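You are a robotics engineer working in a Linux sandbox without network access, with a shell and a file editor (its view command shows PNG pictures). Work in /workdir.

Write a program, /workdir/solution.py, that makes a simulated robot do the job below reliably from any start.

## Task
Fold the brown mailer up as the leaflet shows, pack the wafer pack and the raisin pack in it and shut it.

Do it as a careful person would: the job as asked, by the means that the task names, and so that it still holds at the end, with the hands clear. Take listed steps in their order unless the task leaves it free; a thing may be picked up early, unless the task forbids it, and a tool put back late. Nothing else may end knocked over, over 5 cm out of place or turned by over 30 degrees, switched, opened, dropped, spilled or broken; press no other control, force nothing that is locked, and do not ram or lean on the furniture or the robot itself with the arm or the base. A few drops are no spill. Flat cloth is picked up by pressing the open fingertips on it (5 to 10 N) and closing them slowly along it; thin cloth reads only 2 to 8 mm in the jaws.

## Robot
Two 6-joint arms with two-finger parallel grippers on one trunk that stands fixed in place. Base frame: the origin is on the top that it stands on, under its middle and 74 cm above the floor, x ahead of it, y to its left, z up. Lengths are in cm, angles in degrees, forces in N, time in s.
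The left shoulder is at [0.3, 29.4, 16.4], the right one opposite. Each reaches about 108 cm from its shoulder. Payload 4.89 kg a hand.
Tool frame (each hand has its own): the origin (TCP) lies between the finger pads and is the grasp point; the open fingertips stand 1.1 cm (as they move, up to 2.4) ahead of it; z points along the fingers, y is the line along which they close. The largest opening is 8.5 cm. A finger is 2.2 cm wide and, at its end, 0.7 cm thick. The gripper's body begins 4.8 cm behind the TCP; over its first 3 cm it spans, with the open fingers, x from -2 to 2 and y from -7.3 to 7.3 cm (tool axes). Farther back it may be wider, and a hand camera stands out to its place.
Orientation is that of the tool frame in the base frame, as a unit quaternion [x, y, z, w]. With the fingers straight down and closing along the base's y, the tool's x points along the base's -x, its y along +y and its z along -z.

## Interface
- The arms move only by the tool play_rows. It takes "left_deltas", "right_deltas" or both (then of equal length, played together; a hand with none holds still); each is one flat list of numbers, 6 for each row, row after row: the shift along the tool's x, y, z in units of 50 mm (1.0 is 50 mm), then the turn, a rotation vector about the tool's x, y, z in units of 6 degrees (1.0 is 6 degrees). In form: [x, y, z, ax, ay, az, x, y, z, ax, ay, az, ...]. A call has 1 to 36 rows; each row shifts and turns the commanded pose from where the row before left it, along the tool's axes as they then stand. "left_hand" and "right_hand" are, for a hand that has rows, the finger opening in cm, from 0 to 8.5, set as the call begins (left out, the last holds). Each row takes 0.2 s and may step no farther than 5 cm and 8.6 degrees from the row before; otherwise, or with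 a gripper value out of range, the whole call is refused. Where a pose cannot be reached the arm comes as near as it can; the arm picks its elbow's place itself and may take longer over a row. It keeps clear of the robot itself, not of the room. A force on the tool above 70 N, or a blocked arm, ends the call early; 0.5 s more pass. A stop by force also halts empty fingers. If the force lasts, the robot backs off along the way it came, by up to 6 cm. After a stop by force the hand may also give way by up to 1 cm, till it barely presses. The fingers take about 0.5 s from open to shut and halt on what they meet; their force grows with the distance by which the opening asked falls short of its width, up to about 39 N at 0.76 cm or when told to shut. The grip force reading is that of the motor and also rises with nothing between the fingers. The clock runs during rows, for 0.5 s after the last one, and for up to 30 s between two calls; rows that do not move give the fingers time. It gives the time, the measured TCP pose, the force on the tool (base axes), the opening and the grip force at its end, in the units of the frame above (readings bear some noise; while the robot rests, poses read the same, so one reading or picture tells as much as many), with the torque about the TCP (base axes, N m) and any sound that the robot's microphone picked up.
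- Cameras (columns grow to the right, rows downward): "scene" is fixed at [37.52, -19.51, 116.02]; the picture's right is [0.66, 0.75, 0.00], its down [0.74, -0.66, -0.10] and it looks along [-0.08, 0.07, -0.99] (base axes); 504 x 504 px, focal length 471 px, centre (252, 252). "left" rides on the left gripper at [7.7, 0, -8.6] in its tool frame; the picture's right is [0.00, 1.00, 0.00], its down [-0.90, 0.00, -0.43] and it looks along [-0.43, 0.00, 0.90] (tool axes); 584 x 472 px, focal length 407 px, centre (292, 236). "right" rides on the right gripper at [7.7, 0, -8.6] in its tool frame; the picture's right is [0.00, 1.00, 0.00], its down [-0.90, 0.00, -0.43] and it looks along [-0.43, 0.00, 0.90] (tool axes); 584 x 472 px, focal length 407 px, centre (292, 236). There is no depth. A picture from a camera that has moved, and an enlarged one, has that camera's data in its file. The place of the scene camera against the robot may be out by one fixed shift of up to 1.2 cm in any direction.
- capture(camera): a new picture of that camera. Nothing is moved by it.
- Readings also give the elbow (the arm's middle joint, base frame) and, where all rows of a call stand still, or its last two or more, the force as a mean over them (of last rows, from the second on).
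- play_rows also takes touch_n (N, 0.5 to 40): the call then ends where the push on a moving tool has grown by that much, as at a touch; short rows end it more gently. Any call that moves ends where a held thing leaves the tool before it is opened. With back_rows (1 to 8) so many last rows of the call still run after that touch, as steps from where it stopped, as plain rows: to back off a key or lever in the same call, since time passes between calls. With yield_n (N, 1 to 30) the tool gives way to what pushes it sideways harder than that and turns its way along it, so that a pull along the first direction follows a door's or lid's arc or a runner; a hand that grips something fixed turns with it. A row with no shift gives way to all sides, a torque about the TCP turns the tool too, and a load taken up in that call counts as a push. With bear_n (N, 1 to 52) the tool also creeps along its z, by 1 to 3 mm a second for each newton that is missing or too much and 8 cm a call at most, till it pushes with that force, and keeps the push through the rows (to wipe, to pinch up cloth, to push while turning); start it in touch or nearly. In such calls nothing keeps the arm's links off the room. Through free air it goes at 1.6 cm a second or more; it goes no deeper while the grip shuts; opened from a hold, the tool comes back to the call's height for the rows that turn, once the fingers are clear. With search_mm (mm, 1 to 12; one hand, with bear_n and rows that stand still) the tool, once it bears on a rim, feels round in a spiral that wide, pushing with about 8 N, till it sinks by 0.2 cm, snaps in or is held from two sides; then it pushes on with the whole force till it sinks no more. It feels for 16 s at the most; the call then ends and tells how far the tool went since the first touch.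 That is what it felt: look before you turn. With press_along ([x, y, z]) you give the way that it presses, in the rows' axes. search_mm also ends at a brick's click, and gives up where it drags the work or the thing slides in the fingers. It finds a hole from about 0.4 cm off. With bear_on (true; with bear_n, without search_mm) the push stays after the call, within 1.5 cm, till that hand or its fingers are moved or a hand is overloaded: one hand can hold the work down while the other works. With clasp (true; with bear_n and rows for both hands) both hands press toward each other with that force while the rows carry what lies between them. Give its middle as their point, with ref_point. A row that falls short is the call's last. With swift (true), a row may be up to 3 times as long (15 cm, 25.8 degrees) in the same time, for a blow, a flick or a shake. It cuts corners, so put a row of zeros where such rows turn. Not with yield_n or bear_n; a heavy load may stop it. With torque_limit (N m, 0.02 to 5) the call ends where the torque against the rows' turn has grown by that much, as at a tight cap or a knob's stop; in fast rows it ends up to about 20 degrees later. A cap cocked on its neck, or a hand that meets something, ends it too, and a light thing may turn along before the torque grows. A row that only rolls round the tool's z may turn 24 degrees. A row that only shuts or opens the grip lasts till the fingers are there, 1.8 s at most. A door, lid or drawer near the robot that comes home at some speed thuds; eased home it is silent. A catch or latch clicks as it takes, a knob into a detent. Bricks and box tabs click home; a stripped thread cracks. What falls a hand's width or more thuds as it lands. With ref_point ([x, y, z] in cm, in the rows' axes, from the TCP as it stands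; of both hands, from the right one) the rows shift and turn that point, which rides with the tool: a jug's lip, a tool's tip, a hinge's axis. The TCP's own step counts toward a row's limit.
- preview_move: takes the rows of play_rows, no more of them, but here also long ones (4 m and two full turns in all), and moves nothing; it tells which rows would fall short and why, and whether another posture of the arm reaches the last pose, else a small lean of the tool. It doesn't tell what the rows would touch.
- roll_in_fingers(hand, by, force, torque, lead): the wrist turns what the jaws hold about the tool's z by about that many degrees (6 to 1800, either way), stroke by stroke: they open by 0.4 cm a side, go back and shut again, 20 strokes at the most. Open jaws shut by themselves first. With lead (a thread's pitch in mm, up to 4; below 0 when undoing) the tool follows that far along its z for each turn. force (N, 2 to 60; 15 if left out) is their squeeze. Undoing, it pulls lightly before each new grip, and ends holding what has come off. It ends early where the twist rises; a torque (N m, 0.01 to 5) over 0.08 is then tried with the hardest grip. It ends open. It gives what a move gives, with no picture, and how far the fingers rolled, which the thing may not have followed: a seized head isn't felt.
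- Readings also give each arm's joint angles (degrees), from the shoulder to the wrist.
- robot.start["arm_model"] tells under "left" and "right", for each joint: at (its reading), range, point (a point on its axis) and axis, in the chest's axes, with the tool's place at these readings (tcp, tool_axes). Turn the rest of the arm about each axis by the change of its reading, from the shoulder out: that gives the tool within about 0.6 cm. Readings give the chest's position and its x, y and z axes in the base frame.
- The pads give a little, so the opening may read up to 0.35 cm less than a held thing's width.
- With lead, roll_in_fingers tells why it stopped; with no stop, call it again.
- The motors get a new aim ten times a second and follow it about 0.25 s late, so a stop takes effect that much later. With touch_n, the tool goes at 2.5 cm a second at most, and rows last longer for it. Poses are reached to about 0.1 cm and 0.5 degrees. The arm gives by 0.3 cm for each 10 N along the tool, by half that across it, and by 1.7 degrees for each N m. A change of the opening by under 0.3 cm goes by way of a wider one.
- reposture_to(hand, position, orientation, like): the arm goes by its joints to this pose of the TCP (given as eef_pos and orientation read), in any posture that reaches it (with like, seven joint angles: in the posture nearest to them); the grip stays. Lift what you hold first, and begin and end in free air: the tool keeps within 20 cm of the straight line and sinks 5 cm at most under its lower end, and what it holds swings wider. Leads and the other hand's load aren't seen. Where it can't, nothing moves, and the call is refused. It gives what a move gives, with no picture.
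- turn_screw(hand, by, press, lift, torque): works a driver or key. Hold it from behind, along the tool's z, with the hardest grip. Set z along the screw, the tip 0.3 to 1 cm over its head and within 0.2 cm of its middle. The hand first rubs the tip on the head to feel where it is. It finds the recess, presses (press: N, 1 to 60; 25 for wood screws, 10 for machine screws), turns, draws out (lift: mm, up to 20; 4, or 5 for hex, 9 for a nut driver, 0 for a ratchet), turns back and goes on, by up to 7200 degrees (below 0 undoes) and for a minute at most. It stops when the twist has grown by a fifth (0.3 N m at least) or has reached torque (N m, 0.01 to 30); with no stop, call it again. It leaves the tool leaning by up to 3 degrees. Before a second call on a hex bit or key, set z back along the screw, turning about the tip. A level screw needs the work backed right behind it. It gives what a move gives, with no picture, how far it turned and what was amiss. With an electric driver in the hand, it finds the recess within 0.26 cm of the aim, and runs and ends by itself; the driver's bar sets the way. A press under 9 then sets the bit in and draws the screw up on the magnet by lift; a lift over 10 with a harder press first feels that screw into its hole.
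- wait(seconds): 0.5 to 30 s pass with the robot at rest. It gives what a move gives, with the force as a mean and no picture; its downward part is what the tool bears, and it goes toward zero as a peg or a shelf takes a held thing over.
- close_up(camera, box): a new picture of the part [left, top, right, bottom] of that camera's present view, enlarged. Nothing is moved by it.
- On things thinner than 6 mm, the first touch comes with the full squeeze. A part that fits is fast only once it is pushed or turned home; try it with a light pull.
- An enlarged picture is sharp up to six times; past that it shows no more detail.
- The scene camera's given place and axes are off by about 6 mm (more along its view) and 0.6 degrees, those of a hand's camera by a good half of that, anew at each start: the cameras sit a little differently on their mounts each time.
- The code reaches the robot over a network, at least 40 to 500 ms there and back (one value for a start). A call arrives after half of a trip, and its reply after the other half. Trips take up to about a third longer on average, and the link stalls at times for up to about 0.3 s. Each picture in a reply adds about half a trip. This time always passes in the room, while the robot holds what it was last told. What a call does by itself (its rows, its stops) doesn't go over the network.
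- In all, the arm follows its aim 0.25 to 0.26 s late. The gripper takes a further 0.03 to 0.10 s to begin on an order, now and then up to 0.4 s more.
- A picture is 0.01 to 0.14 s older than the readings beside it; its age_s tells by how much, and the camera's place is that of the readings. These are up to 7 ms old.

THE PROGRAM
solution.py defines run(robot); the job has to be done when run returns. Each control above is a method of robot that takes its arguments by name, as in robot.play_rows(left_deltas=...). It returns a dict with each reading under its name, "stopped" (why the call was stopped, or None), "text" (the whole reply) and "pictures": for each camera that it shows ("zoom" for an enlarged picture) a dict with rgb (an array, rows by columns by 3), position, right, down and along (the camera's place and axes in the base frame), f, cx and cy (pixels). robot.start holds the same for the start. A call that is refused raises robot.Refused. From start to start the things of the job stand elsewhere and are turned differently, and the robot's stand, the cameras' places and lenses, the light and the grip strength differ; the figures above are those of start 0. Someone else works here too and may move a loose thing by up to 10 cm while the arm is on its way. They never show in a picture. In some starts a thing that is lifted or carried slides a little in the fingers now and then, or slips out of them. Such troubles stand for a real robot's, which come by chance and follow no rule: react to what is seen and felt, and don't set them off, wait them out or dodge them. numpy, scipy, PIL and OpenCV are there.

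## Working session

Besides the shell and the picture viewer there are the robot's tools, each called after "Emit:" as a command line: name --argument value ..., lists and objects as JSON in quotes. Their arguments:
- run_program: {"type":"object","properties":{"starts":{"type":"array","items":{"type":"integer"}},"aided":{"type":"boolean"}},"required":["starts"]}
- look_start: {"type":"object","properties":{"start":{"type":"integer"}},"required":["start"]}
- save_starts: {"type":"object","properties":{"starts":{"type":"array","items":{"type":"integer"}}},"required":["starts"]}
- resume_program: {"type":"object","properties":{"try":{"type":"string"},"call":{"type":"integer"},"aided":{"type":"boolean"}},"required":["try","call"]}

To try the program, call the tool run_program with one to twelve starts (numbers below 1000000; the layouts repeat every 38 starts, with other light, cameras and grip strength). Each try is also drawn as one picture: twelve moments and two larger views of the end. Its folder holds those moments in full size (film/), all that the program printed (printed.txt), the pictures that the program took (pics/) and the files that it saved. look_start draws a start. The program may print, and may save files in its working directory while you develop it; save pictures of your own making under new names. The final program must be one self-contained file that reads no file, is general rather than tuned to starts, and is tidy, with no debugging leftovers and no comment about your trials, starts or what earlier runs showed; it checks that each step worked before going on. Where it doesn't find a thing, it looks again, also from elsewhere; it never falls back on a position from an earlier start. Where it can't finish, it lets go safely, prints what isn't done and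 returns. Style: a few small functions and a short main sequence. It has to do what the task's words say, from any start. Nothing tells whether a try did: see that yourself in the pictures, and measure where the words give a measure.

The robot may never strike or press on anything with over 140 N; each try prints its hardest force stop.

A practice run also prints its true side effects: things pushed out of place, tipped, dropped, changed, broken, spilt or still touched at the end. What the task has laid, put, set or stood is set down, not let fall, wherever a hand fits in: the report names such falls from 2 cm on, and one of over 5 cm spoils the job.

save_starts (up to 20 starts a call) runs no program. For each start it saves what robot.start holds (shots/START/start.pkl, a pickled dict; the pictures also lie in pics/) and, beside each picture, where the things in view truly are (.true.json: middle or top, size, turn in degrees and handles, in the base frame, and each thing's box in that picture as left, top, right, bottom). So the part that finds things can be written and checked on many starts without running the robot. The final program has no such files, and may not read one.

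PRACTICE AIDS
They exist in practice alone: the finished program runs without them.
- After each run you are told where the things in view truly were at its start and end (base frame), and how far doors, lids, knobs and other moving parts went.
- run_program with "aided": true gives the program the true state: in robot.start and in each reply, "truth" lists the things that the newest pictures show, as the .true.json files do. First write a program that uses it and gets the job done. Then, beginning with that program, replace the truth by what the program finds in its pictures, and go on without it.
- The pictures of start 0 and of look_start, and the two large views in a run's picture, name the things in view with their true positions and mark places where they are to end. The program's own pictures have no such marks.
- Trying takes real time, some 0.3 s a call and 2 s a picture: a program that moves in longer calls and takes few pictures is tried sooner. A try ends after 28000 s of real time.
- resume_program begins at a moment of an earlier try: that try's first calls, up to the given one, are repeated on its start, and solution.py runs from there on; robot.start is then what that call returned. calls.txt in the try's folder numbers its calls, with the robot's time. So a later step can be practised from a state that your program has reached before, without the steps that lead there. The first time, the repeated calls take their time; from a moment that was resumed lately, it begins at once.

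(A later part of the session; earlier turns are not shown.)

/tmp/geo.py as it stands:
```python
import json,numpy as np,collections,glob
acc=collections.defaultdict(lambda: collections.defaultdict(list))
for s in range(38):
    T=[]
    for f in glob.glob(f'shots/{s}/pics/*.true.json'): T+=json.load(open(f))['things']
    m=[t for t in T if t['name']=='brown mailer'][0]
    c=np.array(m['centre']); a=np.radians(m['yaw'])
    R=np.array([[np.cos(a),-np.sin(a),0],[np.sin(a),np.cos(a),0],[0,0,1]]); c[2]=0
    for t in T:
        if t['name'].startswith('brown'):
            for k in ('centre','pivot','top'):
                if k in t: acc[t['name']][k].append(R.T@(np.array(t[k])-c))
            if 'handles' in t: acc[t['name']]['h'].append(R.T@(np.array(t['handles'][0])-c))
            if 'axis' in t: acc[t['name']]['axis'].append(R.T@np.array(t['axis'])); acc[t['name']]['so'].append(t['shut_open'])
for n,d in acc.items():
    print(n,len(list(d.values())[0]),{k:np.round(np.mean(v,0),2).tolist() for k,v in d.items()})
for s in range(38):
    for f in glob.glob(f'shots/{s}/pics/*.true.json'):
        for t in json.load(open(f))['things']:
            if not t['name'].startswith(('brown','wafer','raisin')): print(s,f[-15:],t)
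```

```bash
cd /workdir; ls; ls dev runs | head -120; cat solution.py; wc -l dev/*.py
```

```text
dev
pics
runs
shots
solution.py
start0
dev:
__pycache__
body.py
fold.py
geo.py
lay.py
lib.py
main.py
plan.py
seq.py
sheet.py
top.py

runs:
002_start1
004_start18
005_start1
006_start1
007_start1
008_start1
009_start1
010_start1
011_start1
012_start1
013_start1
014_start1
015_start1
016_start1
017_start1
018_start1
019_start1
020_start1
021_start1
022_start1
023_start1
024_start33
025_start1
026_start1
027_start1
028_start1
029_start1
030_start1
031_start1
032_start1
033_start1
034_start1
035_start1
036_start1
037_start1
038_start1
039_start1
040_start1
041_start1
042_start1
043_start1
044_start1
045_start1
046_start1
047_start1
048_start1
049_start1
050_start1
051_start1
052_start5
053_start5
054_start5
055_start5
056_start5
057_start5
058_start5
import sys; sys.path.insert(0,'/workdir/dev')
from main import *
def run(robot):
    b=Bot(robot); b.show('start'); opening(b)
   25 dev/body.py
   41 dev/fold.py
   89 dev/geo.py
   13 dev/lay.py
  163 dev/lib.py
   74 dev/main.py
   49 dev/plan.py
   32 dev/seq.py
    8 dev/sheet.py
   25 dev/top.py
  519 total
```

```bash
cd /workdir; cat dev/lib.py
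```

```text
import numpy as np, json, time
from scipy.spatial.transform import Rotation as Rot
np.set_printoptions(precision=2, suppress=True, linewidth=160)
H=('left','right')
def T(R=np.eye(3),p=(0,0,0)):
    M=np.eye(4); M[:3,:3]=R; M[:3,3]=p; return M
def unit(v):
    v=np.asarray(v,float); return v/np.linalg.norm(v)
def rot(axis,deg): return Rot.from_rotvec(unit(axis)*np.radians(deg)).as_matrix()
def Rz(d): return rot((0,0,1),d)
def aim(z,x):
    z=unit(z); x=np.asarray(x,float); x=unit(x-z*(x@z)); return np.column_stack([x,np.cross(z,x),z])
def down(camdir):
    a=np.radians(camdir); return aim((0,0,-1),(np.cos(a),np.sin(a),0))
def proper(G): return G@S4 if np.linalg.det(G[:3,:3])<0 else G
def interp(A,B,t):
    w=Rot.from_matrix(A[:3,:3].T@B[:3,:3]).as_rotvec()
    return T(A[:3,:3]@Rot.from_rotvec(w*t).as_matrix(),A[:3,3]+(B[:3,3]-A[:3,3])*t)
def nsteps(A,B,cm,deg):
    w=np.degrees(Rot.from_matrix(A[:3,:3].T@B[:3,:3]).magnitude())
    return max(1,int(np.ceil(max(np.linalg.norm(B[:3,3]-A[:3,3])/cm,w/deg))))
def row(A,B):
    return list(A[:3,:3].T@(B[:3,3]-A[:3,3])/5)+list(np.degrees(Rot.from_matrix(A[:3,:3].T@B[:3,:3]).as_rotvec())/6)
S4=np.diag([1.,-1,1,1])
R0=np.array([[-1.,0,0],[0,0,-1],[0,-1,0]])
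LIM=np.array([[-170,170],[-95,112],[2,164],[-66,273],[-170,170],[-175,175]])
def Rx(d):
    c,s=np.cos(np.radians(d)),np.sin(np.radians(d)); return np.array([[1,0,0],[0,c,-s],[0,s,c]])
def Ry(d):
    c,s=np.cos(np.radians(d)),np.sin(np.radians(d)); return np.array([[c,0,s],[0,1,0],[-s,0,c]])
def Rz(d):
    c,s=np.cos(np.radians(d)),np.sin(np.radians(d)); return np.array([[c,-s,0],[s,c,0],[0,0,1]])
def chain(h,q):
    A=T(Rz(-q[0]),(6,42,16.4)); B=A@T(Ry(q[1]),(0,-13.8,0)); C=B@T(Ry(q[2]),(0,13.1,42.5))
    D=C@T(Ry(-q[3]),(0,0,39.2)); E=D@T(Rx(q[4]),(10,-12.7,0)); F=E@T(Ry(q[5])@R0,(0,-24.2,0))
    return [X if h=='left' else S4@X@S4 for X in (A,B,C,D,E,F)]
def fk(h,q): return chain(h,q)[-1]
def ik(h,P,flip=False):
    if h=='right': P=S4@P@S4
    W=P[:3,3]-24.2*P[:3,2]-(6,42,16.4); r2=W[0]**2+W[1]**2-13.4**2
    if r2<=0: return None
    r=np.sqrt(r2); q1=(np.degrees(np.arctan2(-13.4,r)-np.arctan2(W[1],W[0]))+180)%360-180
    R=Rz(q1)@P[:3,:3]; z=R[:,2]; sg=-1 if flip else 1
    q5=sg*np.degrees(np.arccos(np.clip(-z[1],-1,1))); phi=np.degrees(np.arctan2(-sg*z[0],-sg*z[2]))
    Y=Rx(-q5)@Ry(-phi)@R@R0.T; q6=np.degrees(np.arctan2(Y[0,2],Y[0,0]))
    u,v=r-10*np.cos(np.radians(phi)),W[2]+10*np.sin(np.radians(phi))
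    c=(u*u+v*v-42.5**2-39.2**2)/(2*42.5*39.2)
    if abs(c)>1: return None
    e=np.arccos(c); q2=np.degrees(np.arctan2(u,v)-np.arctan2(39.2*np.sin(e),42.5+39.2*c))
    return np.array([q1,q2,np.degrees(e),(q2+np.degrees(e)-phi+76)%360-76,q5,q6])
def notes(r):
    return ' | '.join(l for l in r['text'].split('\n') if not l.startswith(('stops so far','time_s','left_','right_','chest','left joints allow','right joints allow')))
class Bot:
    def __init__(s,robot):
        s.r=robot; s.take(robot.start); s.n=0; s.things={}; s.take(robot.start); s.cmd={h:s.pose(h) for h in H}
    def take(s,r):
        if 'left_eef_pos' in r: s.last=r
        if hasattr(s,'things'):
            for t in r.get('truth') or []: s.things[t['name']]=t
        s.reply=r
        return r
    def pose(s,h): return T(Rot.from_quat(s.last[h+'_orientation']).as_matrix(),s.last[h+'_eef_pos'])
    def force(s,h): return np.array(s.last[h+'_contact_force'])
    def play(s,paths,grip={},**kw):
        n=max(len(p) for p in paths.values())
        cur={h:s.pose(h) for h in paths}
        for i in range(0,n,36):
            a=dict(kw)
            for h,p in paths.items():
                c=cur[h]=s.cmd[h]; rows=[]
                for k in range(i,min(n,i+36)):
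                    B=proper(p[min(k,len(p)-1)]); rows+=row(c,B); c=B
                a[h+'_deltas']=[float(x) for x in rows]; s.cmd[h]=c
                if h in grip and i==0: a[h+'_hand']=float(grip[h])
            r=s.take(s.r.play_rows(**a)); s.n+=1
            x=notes(r)
            if x and 'as much as was asked' not in x: print('   !',x)
            if 'out of reach' in x or 'blocked' in x or 'passed its limit' in x: s.show('FAIL'); raise SystemExit
            if r['stopped'] and 'as much as was asked' in x:
                for h in paths:
                    d=s.cmd[h][:3,3]-cur[h][:3,3]; s.cmd[h]=interp(cur[h],s.cmd[h],(s.pose(h)[:3,3]-cur[h][:3,3])@d/(d@d))
            elif r['stopped'] or 'bear_n' in kw or 'yield_n' in kw or 'out of reach' in x:
                for h in paths: s.cmd[h]=s.pose(h)
            if r['stopped'] or 'out of reach' in x: break
        return r
    def line(s,h,goals,cm=4,deg=7,start=None):
        c=s.cmd[h] if start is None else start; out=[]
        if isinstance(goals,np.ndarray): goals=[goals]
        for G in map(proper,goals):
            n=nsteps(c,G,cm,deg); out+=[interp(c,G,(k+1)/n) for k in range(n)]; c=G
        return out
    def go(s,cm=4,deg=7,grip={},kw={},**goals):
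        return s.play({h:s.line(h,g,cm,deg) for h,g in goals.items()},grip,**kw)
    def q(s,h): return np.delete(s.last[h+'_joint angles'],2)
    def jline(s,h,goals):
        q=ik(h,s.cmd[h]); out=[]
        if isinstance(goals,np.ndarray): goals=[goals]
        for G in map(proper,goals):
            g=ik(h,G); assert g is not None and (g>LIM[:,0]).all() and (g<LIM[:,1]).all(),(h,g)
            n=1
            while True:
                seg=[fk(h,q+(g-q)*k/n) for k in range(n+1)]
                if all(nsteps(a,b,4.2,7.5)==1 for a,b in zip(seg,seg[1:])): break
                n+=1
            out+=seg[1:]; q=g
        return out
    def jgo(s,grip={},**goals):
        return s.play({h:s.jline(h,g) for h,g in goals.items()},grip)
    def mailer(s):
        t=s.things['brown mailer']; return T(Rz(t['yaw']),t['centre'][:2]+[0])
    def wait(s,t): return s.take(s.r.wait(seconds=t))
    def hold(s,h,n=10):
        return s.play({h:[s.cmd[h]]*5},bear_n=n,bear_on=True,press_along=fl(s.cmd[h][:3,:3].T@(0,0,-1)))
    def shift(s,h,d,**k):
        P=s.cmd[h].copy(); P[:3,3]+=d; return s.go(**{h:P},**k)
    def show(s,tag='',hs=H):
        tr={t['name']:t for t in s.reply.get('truth') or []}
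        a=' '.join(f"{''.join(w[0] for w in n.split()[2:]) if 'lid'!=n.split()[-1] else 'lid'}={t['now']:.0f}" for n,t in sorted(tr.items()) if 'now' in t and abs(t['now'])>0.5)
        m=tr.get('brown mailer',{})
        print(f"[{s.n}] {tag} t={s.last['time_s']:.1f}",*[f"{h[0]}:{np.array(s.last[h+'_eef_pos'])} e{s.pose(h)[:3,3]-s.cmd[h][:3,3]}{np.degrees(Rot.from_matrix(s.pose(h)[:3,:3].T@s.cmd[h][:3,:3]).magnitude()):.1f} F{s.force(h)} o{s.last[h+'_opening']}" for h in hs],'| M',m.get('centre'),m.get('yaw'),m.get('tilt'),a)
TIP=2.38
def tipped(R,p,off=(0,0,TIP)):
    return T(R,np.asarray(p,float)-R@np.asarray(off,float))
def lean(cam,toward,deg):
    """fingers down, camera toward azimuth cam, then the wrist leans deg toward azimuth toward"""
    a=np.radians(toward)
    return rot((-np.sin(a),np.cos(a),0),deg)@down(cam)

def preview(b,**goals):
    a={}
    for h,G in goals.items(): a[h+'_deltas']=[float(x) for x in row(b.pose(h),G)]
    return b.r.preview_move(**a)
def fl(v): return [float(x) for x in v]
def tipz(o): return 2.38+5.7*(np.sqrt(1-(o/11.4-0.106)**2)-0.9944)
def project(c,P):
    d=np.asarray(P,float)-c['position']; z=d@np.asarray(c['along'])
    return np.stack([c['cx']+c['f']*(d@np.asarray(c['right']))/z,c['cy']+c['f']*(d@np.asarray(c['down']))/z],-1)
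def loadpic(f):
    from PIL import Image
    c=json.load(open(f[:-4]+'.json')); c['rgb']=np.array(Image.open(f).convert('RGB')); return c
def rectify(c,O,U,V,u0,u1,v0,v1,s,grid=0):
    import cv2
    u,v=np.meshgrid(np.arange(u0,u1,1/s),np.arange(v1,v0,-1/s))
    px=(project(c,np.asarray(O)+u[...,None]*np.asarray(U)+v[...,None]*np.asarray(V))-0.5).astype(np.float32)
    im=cv2.remap(c['rgb'],px[...,0],px[...,1],cv2.INTER_CUBIC)
    if grid:
        o=im.copy()
        for a in np.arange(np.ceil(u0/grid)*grid,u1,grid):
            x=int(round((a-u0)*s)); cv2.line(o,(x,0),(x,im.shape[0]),(0,255,255),1); cv2.putText(im,f'{a:g}',(x+1,12),0,0.4,(255,0,0),1)
        for a in np.arange(np.ceil(v0/grid)*grid,v1,grid):
            y=int(round((v1-a)*s)); cv2.line(o,(0,y),(im.shape[1],y),(0,255,255),1); cv2.putText(im,f'{a:g}',(1,y-1),0,0.4,(255,0,0),1)
        im=(im*0.75+o*0.25).astype(np.uint8)
    return im
def sync(b,*hs):
    for h in hs or H: b.cmd[h]=b.pose(h)
up=lambda z:T(p=(0,0,z))
def settle(b,h,G,cm=0.25):
    """reach G as measured"""
    b.go(**{h:G},cm=cm); sync(b,h); e=G[:3,3]-b.pose(h)[:3,3]
    if np.abs(e).max()>0.04: b.go(**{h:G},cm=cm)
def press(b,h,n):
    b.shift(h,(0,0,-0.7),cm=0.12); b.hold(h,n)
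def tipin(b,h,M,off): return (np.linalg.inv(M)@b.pose(h)@(*off,1))[:3]
```

```bash
cd /workdir; cat dev/main.py dev/plan.py dev/fold.py dev/seq.py
```

```text
import sys; sys.path.insert(0,'/workdir/dev')
from seq import *
from plan import *
def mir(M,h):
    """the mailer's frame with +X toward that hand"""
    return M if (M[1,0]>0)==(h=='left') else M@FLIPX
def rest(h): return T(down(90),(30,25,28)) if h=='left' else T(down(-90),(30,-25,28))
def hold_base(b,h,M,x,y,cam=-90,ln=0,high=27):
    G=M@tipped(lean(cam,cam,ln),(x,y,0.3+1.1*np.sin(np.radians(ln))),(0,0,tipz(8.5)))
    travel(b,h,up(0.5)@G,8.5,high); press(b,h,40); b.show('held',[h])
def land(b,h,at,high):
    """sets the fingertip on the table just beyond the card's edge"""
    x=0.45; travel(b,h,at(x,1.3),5,high)
    for _ in range(6):
        b.go(**{h:at(x,0.7)}); r=b.go(**{h:at(x,-0.3)},cm=0.12,kw=dict(touch_n=3))
        z=b.pose(h)[2,3]-at(x,0)[2,3]; b.show(f'landed {x:.2f} {z:.2f} {bool(r["stopped"])}',[h])
        if r['stopped'] and z<0.18: return x,z
        b.go(**{h:at(x,0.7)}); x+=0.35 if r['stopped'] else -0.3
    raise RuntimeError('no edge')
def scoop(b,h,F,c,L,high=27,N=16):
    for _ in range(3):
        at=lambda x,z:pad(F,c,(L+x,z),6)
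        x,z=land(b,h,at,high); high=1; f=0
        b.go(**{h:at(x,z-0.06)}); b.go(**{h:at(x-1.6,z-0.06)},cm=0.15,kw=dict(touch_n=8)); b.show('touch',[h])
        x=F[:3,0]@(b.cmd[h][:3,3]-at(0,0)[:3,3])
        for _ in range(5):
            x-=min(0.5,(N+1-f)/21)
            b.play({h:b.line(h,at(x,z-0.06),0.2)+[at(x,z-0.06)]*2}); f=b.force(h)@F[:3,0]; b.show(f'pressed {x:.2f}',[h])
            if f>N-1.5 or b.pose(h)[2,3]-at(0,z)[2,3]>0.2: break
        if f<N-1.5: continue
        P=f/21; F=F@T(p=(x+P,0,0)); print('edge',round(x+P,2))
        arc=lambda a,r:pad(F,c,(0,z+0.12)+r*cs(a)+0.12*cs(a-90),6)
        b.play({h:[arc(a,L-np.interp(a,(0,10,30,68),(P,P+0.12,P+0.12,0.7*P))) for a in (2,5,8,11,14,17,20,26,32,38,44,50,56,62,68)]}); b.show('arc',[h])
        held=np.linalg.norm(b.force(h))>3
        b.go(**{h:[arc(66,L+0.8),arc(45,L+1.3),arc(20,L+1.1)]+[edge_at(F,c,(0,HZ),L,25)]*int(held)},cm=1.5); b.show('again',[h])
        if held: return F
    raise RuntimeError('no scoop')
def take(b,h,F,c,L,over=()):
    b.go(**{h:[edge_at(F,c,(0,HZ),L,a) for a in (37,50,62,74,85,*over)]},cm=1.2); b.show('up',[h])
    if over: b.wait(3); b.show('waited',[h])
    G=pad(F,c,(0,HZ+L-2.6),0,0.3,0)
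    b.go(**{h:[edge_at(F,c,(0,HZ),L,a) for a in (*over[-2::-1],85,62)]+[G]},cm=1.5); b.show('centred',[h]); grip(b,h,0,3); b.show('pinched',[h])
    assert b.last[h+'_opening']>0.1
    return G
def front_wall(b,A,B,M):
    W=mir(M,A)
    hold_base(b,B,W,-4,6,180,20,12)
    F=scoop(b,A,W@flat(6,-5.65,-90),1,6.22,12)
    return take(b,A,F,1,6.22,(100,115,130,144))
def back_wall(b,A,B,L):
    W=mir(L,A)
    hold_base(b,B,W,-4,-0.5,-90,25,15)
    F=scoop(b,A,W@flat(-3,22.89,90),-1,5.66,15); G=take(b,A,F,-1,5.66)
    bend_back(b,A,W,G)
def bend_back(b,A,W,G):
    K=lambda w,l:T(p=W[:3,:3]@(0,*(6.28*cs(w)+10.96*cs(l)-(17.24,0))))@G
    for k in ((10,10),(20,20),(35,35),(55,55),(75,75),(88,88),(75,75),(55,55),(39,31),(47,25),(60,25),(75,28),(90,35),(105,44),(122,51),(138,58),(120,51),(100,45),(80,38)):
        b.go(cm=1.5,**{A:K(*k)}); b.show(f'{k}',[A])
        if k[0]==138: b.wait(3)
    grip(b,A,8.5,3); b.show('free')
def hold_front(b,h,M):
    W=mir(M,OTHER[h]); G=lambda z:W@tipped(lean(180,180,10),(-6.3,-5.65,z))
    travel(b,h,G(0.9),5,27); grip(b,h,0,3); b.show('front pinched',[h])
    return G(0.9)
def opening(b):
    M=b.mailer(); A,B='left','right'
    for h in H: travel(b,h,rest(h))
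    G=front_wall(b,A,B,M); travel(b,B,T(down(-90),(25,-12,15)),high=15)
    L=flat(27,16,87); b.go(cm=1.5,deg=4,**{A:L@np.linalg.inv(b.mailer())@G}); b.show('at L')
    grip(b,A,5); travel(b,A,up(14)@pad(mir(L,A)@flat(-3,22.89,90),-1,(6.66,0),6),high=15); b.show('let go')
    back_wall(b,A,B,b.mailer())
    travel(b,A,T(down(90),(22,28,30)))
    G=hold_front(b,B,b.mailer()); S=flat(24.5,-4,90)
    b.go(cm=1.5,deg=4,**{B:S@np.linalg.inv(b.mailer())@G}); press(b,B,35); b.show('at S')
import sys; sys.path.insert(0,'/workdir/dev')
from lib import *
# link, from, to, radius
CAPS=[(0,(0,0,-14),(0,0,2),6),(1,(0,10,0),(0,-2,0),6),(1,(0,0,0),(0,0,40),5),(2,(0,-14,0),(0,-2,0),5.5),(2,(0,0,1),(0,0,39),3.8),
      (3,(0,2,0),(0,-12,0),4),(3,(-1,-12.7,0),(11,-12.7,0),4),(5,(0,0,-26.2),(0,0,-14.2),4),(5,(0,0,-14),(0,0,-8),3.75),
      (5,(0,-4.3,-6.3),(0,4.3,-6.3),2.2),(5,(8.1,0,-9.6),(8,0,-9.7),2),(5,(0,0,-5),(0,0,1),2),(5,(-3.7,0,-9.6),(-3.6,0,-9.6),1)]
_B=[(k,r,*p,1) for k,a,b,r in CAPS for p in np.linspace(a,b,int(np.linalg.norm(np.subtract(a,b))/2)+2)]
_B=np.array(_B); LINK=_B[:,0].astype(int); RAD=_B[:,1]; LOC=_B[:,2:]
POSTB=np.array([(0,0,z,5 if z<=10 else 2) for z in range(0,100,2)],float)
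def balls(h,q):
    F=np.array(chain('left',q)); P=np.einsum('nij,nj->ni',F[LINK],LOC)[:,:3]
    return np.c_[P*(1,1 if h=='left' else -1,1),RAD]
def gap(A,B): return (np.linalg.norm(A[:,None,:3]-B[None,:,:3],axis=2)-A[:,None,3]-B[None,:,3]).min()
def room(h,q,other):
    """least clearance of an arm posture, less the margins"""
    if q is None or (q<LIM[:,0]+2).any() or (q>LIM[:,1]-1).any(): return -9
    A=balls(h,q)
    return min(gap(A[LINK>=3],A[LINK<=1])-4.2,gap(A,POSTB)-2,gap(A,other)-4.5)
def route(h,q0,q1,other,floor):
    def least(qs):
        Q=np.vstack([np.linspace(a,b,int(np.abs(a-b).max()/6)+2) for a,b in zip(qs,qs[1:])])
        m=9
        for q in Q:
            m=min(m,room(h,q,other),(balls(h,q)[LINK>=3]@(0,0,1,-1)).min()-floor)
            if m<need: break
        return m
    need=min(0.5,room(h,q0,other),room(h,q1,other))-0.3
    if room(h,q1,other)<-1.5: raise RuntimeError(f'goal out of reach {q1} {room(h,q1,other)}')
    if least([q0,q1])>=need: return [q1]
    rng=np.random.default_rng(0)
    for k in range(600):
        via=q0+(q1-q0)*rng.uniform(0.1,0.9,6)+rng.normal(size=6)*(5+k/15)*(1,1,1,1,0.4,0.4)
        if room(h,via,other)>=need and least([q0,via,q1])>=need: return [via,q1]
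    raise RuntimeError('no route')
OTHER={'left':'right','right':'left'}
def raised(G,z): G=proper(G).copy(); G[2,3]=max(G[2,3],z); return G
def travel(b,h,G,o=None,high=27):
    """up, across by the joints and down to G"""
    sync(b,h); G=proper(G); B=raised(G,high)
    if b.cmd[h][2,3]<high-1: b.go(cm=4.8,**{h:raised(b.cmd[h],high)}); sync(b,h)
    other=balls(OTHER[h],b.q(OTHER[h])); q=ik(h,b.cmd[h]); rows=[]
    for g in route(h,q,ik(h,B),other,high-5):
        n=1
        while True:
            seg=[fk(h,q+(g-q)*k/n) for k in range(n+1)]
            if all(nsteps(u,v,4.8,8.3)==1 for u,v in zip(seg,seg[1:])): break
            n+=1
        rows+=seg[1:]; q=g
    b.play({h:rows+b.line(h,G,4,start=B)},grip={} if o is None else {h:o})
import sys; sys.path.insert(0,'/workdir/dev')
from lib import *
HZ=0.2
FLIPX=np.diag([-1.,1,1,1])
OTHER={'left':'right','right':'left'}
def side(M,s):
    """maps poses written for the +X side to the base frame"""
    return (lambda G:M@G) if s>0 else (lambda G:M@FLIPX@G@S4)
def finger(cam,toward,deg,p,off=(0,0,TIP)): return tipped(lean(cam,toward,deg),p,off)
def grip(b,h,o,n=2): return b.play({h:[b.cmd[h]]*n},grip={h:o})
def lift(b,h,z=10):
    sync(b,h); b.shift(h,(0,0,z)); sync(b,h)
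def hold_down(b,h,G,o=0,n=40,high=12):
    b.jgo(grip={h:o},**{h:up(high)@G}); b.go(**{h:up(0.5)@G}); press(b,h,n)
def edge_lift(b,h,W,length,top,P=0.7,hold=None):
    """W(G): poses in a frame whose origin is on the hinge (table level), flap along +X"""
    off=(-1.1,0,TIP); R=down(0); F=lambda x,z:W(tipped(R,(x,0,z),off))
    b.jgo(grip={h:0},**{h:F(length+1.0,10)}); b.go(**{h:F(length+1.0,1.0)}); sync(b,h); settle(b,h,F(length+1.0,0.1),0.15)
    r=b.go(**{h:F(length-1.0,0.1)},cm=0.15,kw=dict(touch_n=4))
    c=(np.linalg.inv(F(0,0))@b.pose(h))[:3,3]; e=c[0]; print('edge at',round(e,2),'z',round(-c[2],2),r['stopped'])
    arc=lambda a:(lambda r,t:F(r*np.cos(np.radians(a))-t*np.sin(np.radians(a)),HZ+r*np.sin(np.radians(a))+t*np.cos(np.radians(a))))(e-np.interp(a,(0,70,110,150),(P,P,0.4,0.25)),-0.12)
    b.go(**{h:arc(0)},cm=0.2)
    b.play({h:[arc(a) for a in list(np.arange(2,20,3))+list(np.arange(20,top,6))+[top]]})
    return arc
EAR={-1:[(12.9,-9.0,1.2,-90,-90,15),(12.9,-7.5,1.2,-90,-90,15),(13.4,-5.8,1.2,-90,-60,20),(12.25,-3.2,1.2,-90,-30,25),(10,-1.9,1.2,-90,0,26),(8.2,-1.8,1.2,-90,26,24),(6.9,-2.3,1.2,-90,43,22),(6,-3,1.2,-90,55,19),(5.55,-3.55,1.2,-90,60,18)]}
def ear(b,h,W,sy):
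    K=[W(finger(c,a,l,(x,y,z))) for x,y,z,c,a,l in EAR[sy]]
    b.jgo(grip={h:0},**{h:up(10)@K[0]}); b.go(**{h:K[0]})
    for i,k in enumerate(K[1:]): b.go(**{h:k},cm=0.8); b.show(f'ear{i}',[h])
    b.go(**{h:[K[-2],K[-3],K[-4],K[-5]]},cm=1); b.shift(h,(0,0,9)); b.show('ear done',[h])
def jaw(x,z,ln,o,y=-0.7):
    """inner fingertip at (x,z)"""
    return tipped(lean(-90,0,ln),(x,y,z),(0,o/2*-np.sign(down(-90)[0,1]),tipz(o)))
SG=np.sign(down(-90)[0,1])
def jawo(x,z,ln,o,y=-0.7):
    """outer fingertip (pad side) at (x,z)"""
    return tipped(lean(-90,0,ln),(x,y,z),(0,o/2*SG,tipz(o)))
def jawc(x,z,ln,o=0.3,y=-0.7):
    """middle between the fingertips at (x,z)"""
    return tipped(lean(-90,0,ln),(x,y,z),(0,0,tipz(o)))
def cs(a): return np.array([np.cos(np.radians(a)),np.sin(np.radians(a))])
import sys; sys.path.insert(0,'/workdir/dev')
from fold import *
def flat(x,y,yaw): return T(Rz(yaw),(x,y,0))
def pad(F,c,p,ln=5,o=5,which=1):
    """tool across a crease: F has its origin on the crease and the flap along x; which: 1 outer tip, 0 middle, -1 inner tip at p=(x,z)"""
    R=lean(90*c,0,ln)
    return F@tipped(R,(p[0],0,p[1]),(0,which*o/2*np.sign(R[0,1]),tipz(o)))
def edge_at(F,c,hinge,L,th,lap=2.2,o=5):
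    return pad(F,c,np.asarray(hinge)+0.15*cs(th-90)+L*cs(th)-lap*cs(max(th,85)),5,o)
def scoop(b,h,F,c,L,P=0.5,N=14):
    """lifts the flap's edge with one pad, then takes it anew 2.2 cm up the pad; returns F moved onto the felt crease"""
    b.jgo(grip={h:5},**{h:pad(F,c,(L+1.0,10))}); b.go(**{h:pad(F,c,(L+1.0,1.0))}); sync(b,h); settle(b,h,pad(F,c,(L+1.0,0.06)),0.15)
    r=b.go(**{h:pad(F,c,(L-1.0,0.06))},cm=0.15,kw=dict(touch_n=4))
    e=F[:3,0]@(b.pose(h)[:3,3]-pad(F,c,(L,0))[:3,3]); print('edge off',round(e,2),bool(r['stopped'])); F=F@T(p=(e,0,0))
    arc=lambda a,r:pad(F,c,(0,HZ)+r*cs(a)+0.16*cs(a-90))
    for _ in range(3):
        b.play({h:b.line(h,arc(0,L-P),0.2)+[arc(0,L-P)]*2}); f=b.force(h)@F[:3,0]; b.show(f'pressed {P:.2f}',[h])
        if f>N-2.5: break
        P=min(P*N/max(f,1),P+0.5)
    b.play({h:[arc(a,L-np.interp(a,(30,68),(P,0.7*P))) for a in (2,5,8,11,14,17,20,26,32,38,44,50,56,62,68)]}); b.show('arc',[h])
    b.go(**{h:[arc(66,L+0.8),arc(45,L+1.3),arc(20,L+1.1),edge_at(F,c,(0,HZ),L,25)]},cm=1.5); b.show('again',[h])
    return F
def take(b,h,F,c,L):
    """from the scoop on to a pinch on the upright flap"""
    b.go(**{h:[edge_at(F,c,(0,HZ),L,a) for a in (37,50,62,74,85)]},cm=1); b.show('up',[h])
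    G=pad(F,c,(0,HZ+L-2.6),0,0.3,0)
    b.go(**{h:[edge_at(F,c,(0,HZ),L,62),G]},cm=1); b.show('centred',[h]); grip(b,h,0,3); b.show('pinched',[h])
    assert b.last[h+'_opening']>0.1
    return G
def hold_base(b,h,M,x,y,cam=-90,ln=0):
    G=M@tipped(lean(cam,cam,ln),(x,y,0.3+1.1*np.sin(np.radians(ln))),(0,0,tipz(8.5)))
    hold_down(b,h,G,8.5); b.show('held',[h])
```

```bash
cd /workdir; cat dev/geo.py dev/body.py; ls runs/058_start5 runs/058_start5/film; cat runs/058_start5/calls.txt | head -80; ls start0/pics
```

```text
import sys; sys.path.insert(0,'/workdir/dev')
from lib import *
import cv2
HZ=0.2
def about(p,axis,deg):
    R=rot(axis,deg); p=np.array(p,float); return T(R,p-R@p)
def mir(P,sx=1,sy=1): return [(sx*x,sy*y) for x,y in P]
def R_(x0,x1,y0,y1): return [(x0,y0),(x1,y0),(x1,y1),(x0,y1)]
EAR=[(9,5.95),(13.75,5.95),(14.1,6.3),(14.1,10.05),(11.7,11.5),(9,11.75)]
WING=[(8.22,12.15),(9.5,12.55),(10.9,13.4),(12.3,14.8),(13.65,16.7),(13.65,20.2),(8.45,22.2),(8.22,22.2)]
PAN={'base':(None,None,None,R_(-9.33,9.33,-5.65,5.65)),
 'fw':('base',(0,-5.65,HZ),(-1,0,0),R_(-9,9,-11.87,-5.65)),
 'bw':('base',(0,5.65,HZ),(1,0,0),R_(-9,9,5.65,11.93)),
 'lid':('bw',(0,11.93,HZ),(1,0,0),R_(-8.3,8.3,11.93,22.89)),
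 'tf':('lid',(0,22.89,HZ),(1,0,0),[(-7.95,22.89),(7.95,22.89),(7.95,27),(6.4,28.55),(-6.4,28.55),(-7.95,27)])}
for s,n in ((1,'r'),(-1,'l')):
    ax=(0,-s,0)
    PAN[n+'fe']=('fw',(9*s,0,HZ),ax,mir(EAR,s,-1)); PAN[n+'be']=('bw',(9*s,0,HZ),ax,mir(EAR,s))
    PAN[n+'lw']=('lid',(8.22*s,0,HZ),ax,mir(WING,s))
    PAN[n+'ow']=('base',(9.33*s,0,HZ),ax,mir(R_(9.33,15.63,-5.78,5.78),s))
    PAN[n+'wt']=(n+'ow',(15.63*s,0,HZ),ax,mir(R_(15.63,16.31,-5.5,5.5),s))
    PAN[n+'iw']=(n+'wt',(16.31*s,0,HZ),ax,mir(R_(16.31,22.4,-5.25,5.25),s))
def frames(a):
    F={'base':np.eye(4)}
    for n,(p,o,ax,_) in PAN.items():
        if p: F[n]=F[p]@about(o,ax,a.get(n,0))
    return F
def sample(P,d=0.25):
    P=np.array(P,np.float32); g=np.stack(np.meshgrid(np.arange(P[:,0].min(),P[:,0].max(),d),np.arange(P[:,1].min(),P[:,1].max(),d)),-1).reshape(-1,2)
    g=g[[cv2.pointPolygonTest(P,(float(x),float(y)),False)>0 for x,y in g]]
    e=np.concatenate([np.linspace(a,b,int(np.linalg.norm(a-b)/0.1)+2) for a,b in zip(P,np.roll(P,-1,0))])
    g=np.vstack([g,e]); return np.c_[g,np.full(len(g),0.18),np.ones(len(g))]
PTS={n:sample(v[3]) for n,v in PAN.items()}
def boxes(o):
    t=tipz(o); h=o/2; W=6.3+o/8.5; B={}
    for s,n in ((1,'+'),(-1,'-')):
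        Y=lambda a,b:sorted((s*a,s*b))
        B['pad'+n]=((-1.1,1.1),Y(h,h+0.7),(t-3.7,t))
        B['back'+n]=((-1.1,1.1),Y(h+0.7,h+1.35),(t-4.2,t-0.7))
        B['knuckle'+n]=((-2,2),Y(h+0.5,h+2.9),(t-6.5,t-4.0))
        B['link'+n]=((-2,2),Y(min(h+0.5,2),max(h+2.9,4.5)),(-4.8,t-5.3))
    B['palm']=((-2,2),(-W,W),(-8.5,-4.6)); B['body']=((-3.5,3.5),(-3.75,3.75),(-16,-8.5))
    B['block']=((-5.7,0),(-2,2),(-11.5,-7.7)); B['cam']=((6.4,9.8),(-1.7,1.7),(-11.3,-7.9)); B['arm']=((0,8),(-0.8,0.8),(-12,-10))
    B['wrist']=((-4.5,4.5),(-4.5,4.5),(-29,-16))
    return B
def clear(G,o,a,skip=()):
    """smallest gap of every panel to the gripper at pose G (mailer frame)"""
    F=frames(a); I=np.linalg.inv(G); B=boxes(o); names=list(B); A=np.array([B[k] for k in names]); c=A.mean(2); hh=(A[:,:,1]-A[:,:,0])/2; out={}
    for n in PAN:
        if n in skip: continue
        P=(PTS[n]@(I@F[n]).T)[:,:3]; d=np.abs(P[None]-c[:,None])-hh[:,None]
        sd=np.linalg.norm(np.maximum(d,0),axis=2)+np.minimum(d.max(2),0); k,i=np.unravel_index(sd.argmin(),sd.shape)
        out[n]=(sd[k,i]-0.15,names[k],(F[n]@PTS[n][i])[:3])
    lo=min(((G@(x,y,z,1))[2],k) for k,b in B.items() for x in b[0] for y in b[1] for z in b[2]); out['table']=(lo[0],lo[1],np.zeros(3))
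    return out
def near(G,o,a,lim=1.0,skip=()):
    return ' '.join(f'{n}:{v[0]:.1f}({v[1]})' for n,v in sorted(clear(G,o,a,skip).items(),key=lambda kv:kv[1][0]) if v[0]<lim)
def draw(a,tools,views=((-60,25),(-90,0.1),(0,0.1),(-90,89.9)),c=(4,0,8),S=9,N=380):
    F=frames(a); polys=[]
    for n,v in PAN.items(): polys.append(((np.c_[v[3],np.full(len(v[3]),0.18),np.ones(len(v[3]))]@F[n].T)[:,:3],(110,160,200)))
    for G,o in tools:
        for k,b in boxes(o).items():
            for ax in range(3):
                for sd in (0,1):
                    u,w=[i for i in range(3) if i!=ax]; P=np.zeros((4,4)); P[:,3]=1; P[:,ax]=b[ax][sd]
                    P[:,u]=[b[u][0],b[u][1],b[u][1],b[u][0]]; P[:,w]=[b[w][0],b[w][0],b[w][1],b[w][1]]; polys.append(((P@G.T)[:,:3],(150,150,150)))
    ims=[]
    for az,el in views:
        d=Rz(az)@Ry(-el)@(1,0,0); r=unit(np.cross((0,0,1),d)); u=np.cross(d,r); im=np.full((N,N,3),255,np.uint8)
        for P,col in sorted(polys,key=lambda p:p[0].mean(0)@d):
            q=np.round(np.c_[N/2+S*(P-c)@r,N/2-S*(P-c)@u]).astype(np.int32); o=im.copy(); cv2.fillPoly(o,[q],col); im=(0.6*o+0.4*im).astype(np.uint8); cv2.polylines(im,[q],True,(0,0,0))
        ims.append(im)
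    return np.hstack(ims)
STN=((T(Rz(90),(22,-7,0)),'left'),(T(Rz(-90),(22,7,0)),'right'))
def reach(G,st=STN):
    out=[]
    for m,h in st:
        q=ik(h,m@G); W=(m@G)@(0,0,-24.2,1)
        bad=q is None or (q<LIM[:,0]+3).any() or (q>LIM[:,1]-2).any()
        out.append(f"{np.round(q).astype(int) if q is not None else None} r{np.hypot(W[0]-6,abs(W[1])-42):.0f}{' BAD' if bad else ''}")
    return ' '.join(out)
def touch(R,a,n,p0,d,o=0,off=(0,0,TIP)):
    """slide tip from p0 along d until panel n is touched"""
    p=np.array(p0,float); sk=[k for k in PAN if k!=n]
    for i in range(60):
        g=clear(tipped(R,p,off),o,a,sk)[n]
        if abs(g[0])<0.01: break
        p+=d*g[0]*0.8
    return p,g
import sys; sys.path.insert(0,'/workdir/dev')
from lib import *
def capsules(h,q):
    A,B,C,D,E,F=chain(h,q); m=np.array([1,1 if h=='left' else -1,1])
    P=lambda X,*p:X[:3,:3]@(m*p)+X[:3,3]
    return {'sh':(P(A,0,0,-10),P(A,0,0,2),6),'u1':(P(B,0,10,0),P(B,0,-2,0),6),'u2':(P(B,0,0,0),P(B,0,0,40),5),
     'f1':(P(C,0,-14,0),P(C,0,-2,0),5.5),'f2':(P(C,0,0,1),P(C,0,0,39),3.8),'w1':(P(D,0,2,0),P(D,0,-12,0),4),
     'w2':(P(D,-1,-12.7,0),P(D,11,-12.7,0),4),'w3':(P(F,0,0,-26.2),P(F,0,0,-14.2),4),'g':(P(F,0,0,-14),P(F,0,0,-8),3.75),
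     'palm':(P(F,0,-4.3,-6.3),P(F,0,4.3,-6.3),2.2),'cam':(P(F,8.1,0,-9.6),P(F,8,0,-9.7),2),'tip':(P(F,0,0,-5),P(F,0,0,1),2)}
def segd(a,b):
    t=np.linspace(0,1,41)[:,None]; P=a[0]+(a[1]-a[0])*t; d=b[1]-b[0]
    s=np.clip((P-b[0])@d/(d@d),0,1)[:,None]; return np.linalg.norm(P-b[0]-s*d,axis=1).min()-a[2]-b[2]
POST={'post':(np.array([0,0,0.]),np.array([0,0,120.]),2),'foot':(np.array([0,0,0.]),np.array([0,0,10.]),5)}
def selfgaps(h,q):
    c=capsules(h,q); out={}
    for a in ('f2','w1','w2','w3','g','palm','cam'):
        for b in ('sh','u1','u2'):
            if (a,b)!=('f2','u2'): out[a+'-'+b]=segd(c[a],c[b])
    for a in ('g','cam','palm'): out[a+'-f2']=segd(c[a],c['f2'])
    for a in c:
        for b in POST: out[a+'-'+b]=segd(c[a],POST[b])
    return out
def crossgaps(ql,qr):
    l,r=capsules('left',ql),capsules('right',qr); return {a+'-'+b:segd(l[a],r[b]) for a in l for b in r}
def least(d,n=4): return ' '.join(f'{k}:{v:.1f}' for k,v in sorted(d.items(),key=lambda kv:kv[1])[:n])
runs/058_start5:
calls.txt
film
film.png
pics
printed.txt
solution.py

runs/058_start5/film:
00_0s.png
01_13s.png
02_25s.png
03_38s.png
04_48s.png
05_61s.png
06_67s.png
07_78s.png
08_89s.png
09_103s.png
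10_117s.png
11_125s.png
1 3.0 s play_rows
2 3.9 s play_rows
3 6.9 s play_rows
4 9.3 s play_rows
5 11.1 s play_rows
6 12.8 s play_rows
7 15.4 s play_rows
8 16.2 s play_rows
9 18.7 s play_rows
10 19.5 s play_rows
11 21.8 s play_rows
12 23.4 s play_rows
13 24.8 s play_rows
14 28.4 s play_rows
15 30.7 s play_rows
16 33.9 s play_rows
17 37.5 s wait
18 39.5 s play_rows
19 41.3 s play_rows
20 42.5 s play_rows
21 43.9 s play_rows
22 46.8 s play_rows
23 48.2 s play_rows
24 49.2 s play_rows
25 51.8 s play_rows
26 55.7 s play_rows
27 57.5 s play_rows
28 59.2 s play_rows
29 60.6 s play_rows
30 61.4 s play_rows
31 63.3 s play_rows
32 64.2 s play_rows
33 66.6 s play_rows
34 68.2 s play_rows
35 69.4 s play_rows
36 73.0 s play_rows
37 75.0 s play_rows
38 76.9 s play_rows
39 78.5 s play_rows
40 80.1 s play_rows
41 81.3 s play_rows
42 82.5 s play_rows
43 83.9 s play_rows
44 85.3 s play_rows
45 86.8 s play_rows
46 88.1 s play_rows
47 89.3 s play_rows
48 90.7 s play_rows
49 92.3 s play_rows
50 93.2 s play_rows
51 94.0 s play_rows
52 95.0 s play_rows
53 96.0 s play_rows
54 97.1 s play_rows
55 98.1 s play_rows
56 99.1 s play_rows
57 102.7 s wait
58 103.8 s play_rows
59 104.8 s play_rows
60 106.0 s play_rows
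61 107.6 s play_rows
62 108.6 s play_rows
63 110.5 s play_rows
64 112.3 s play_rows
65 116.5 s play_rows
66 118.1 s play_rows
67 121.6 s play_rows
68 123.4 s play_rows
69 125.0 s play_rows
000_left.json
000_left.png
000_right.json
000_right.png
000_scene.json
000_scene.png
```

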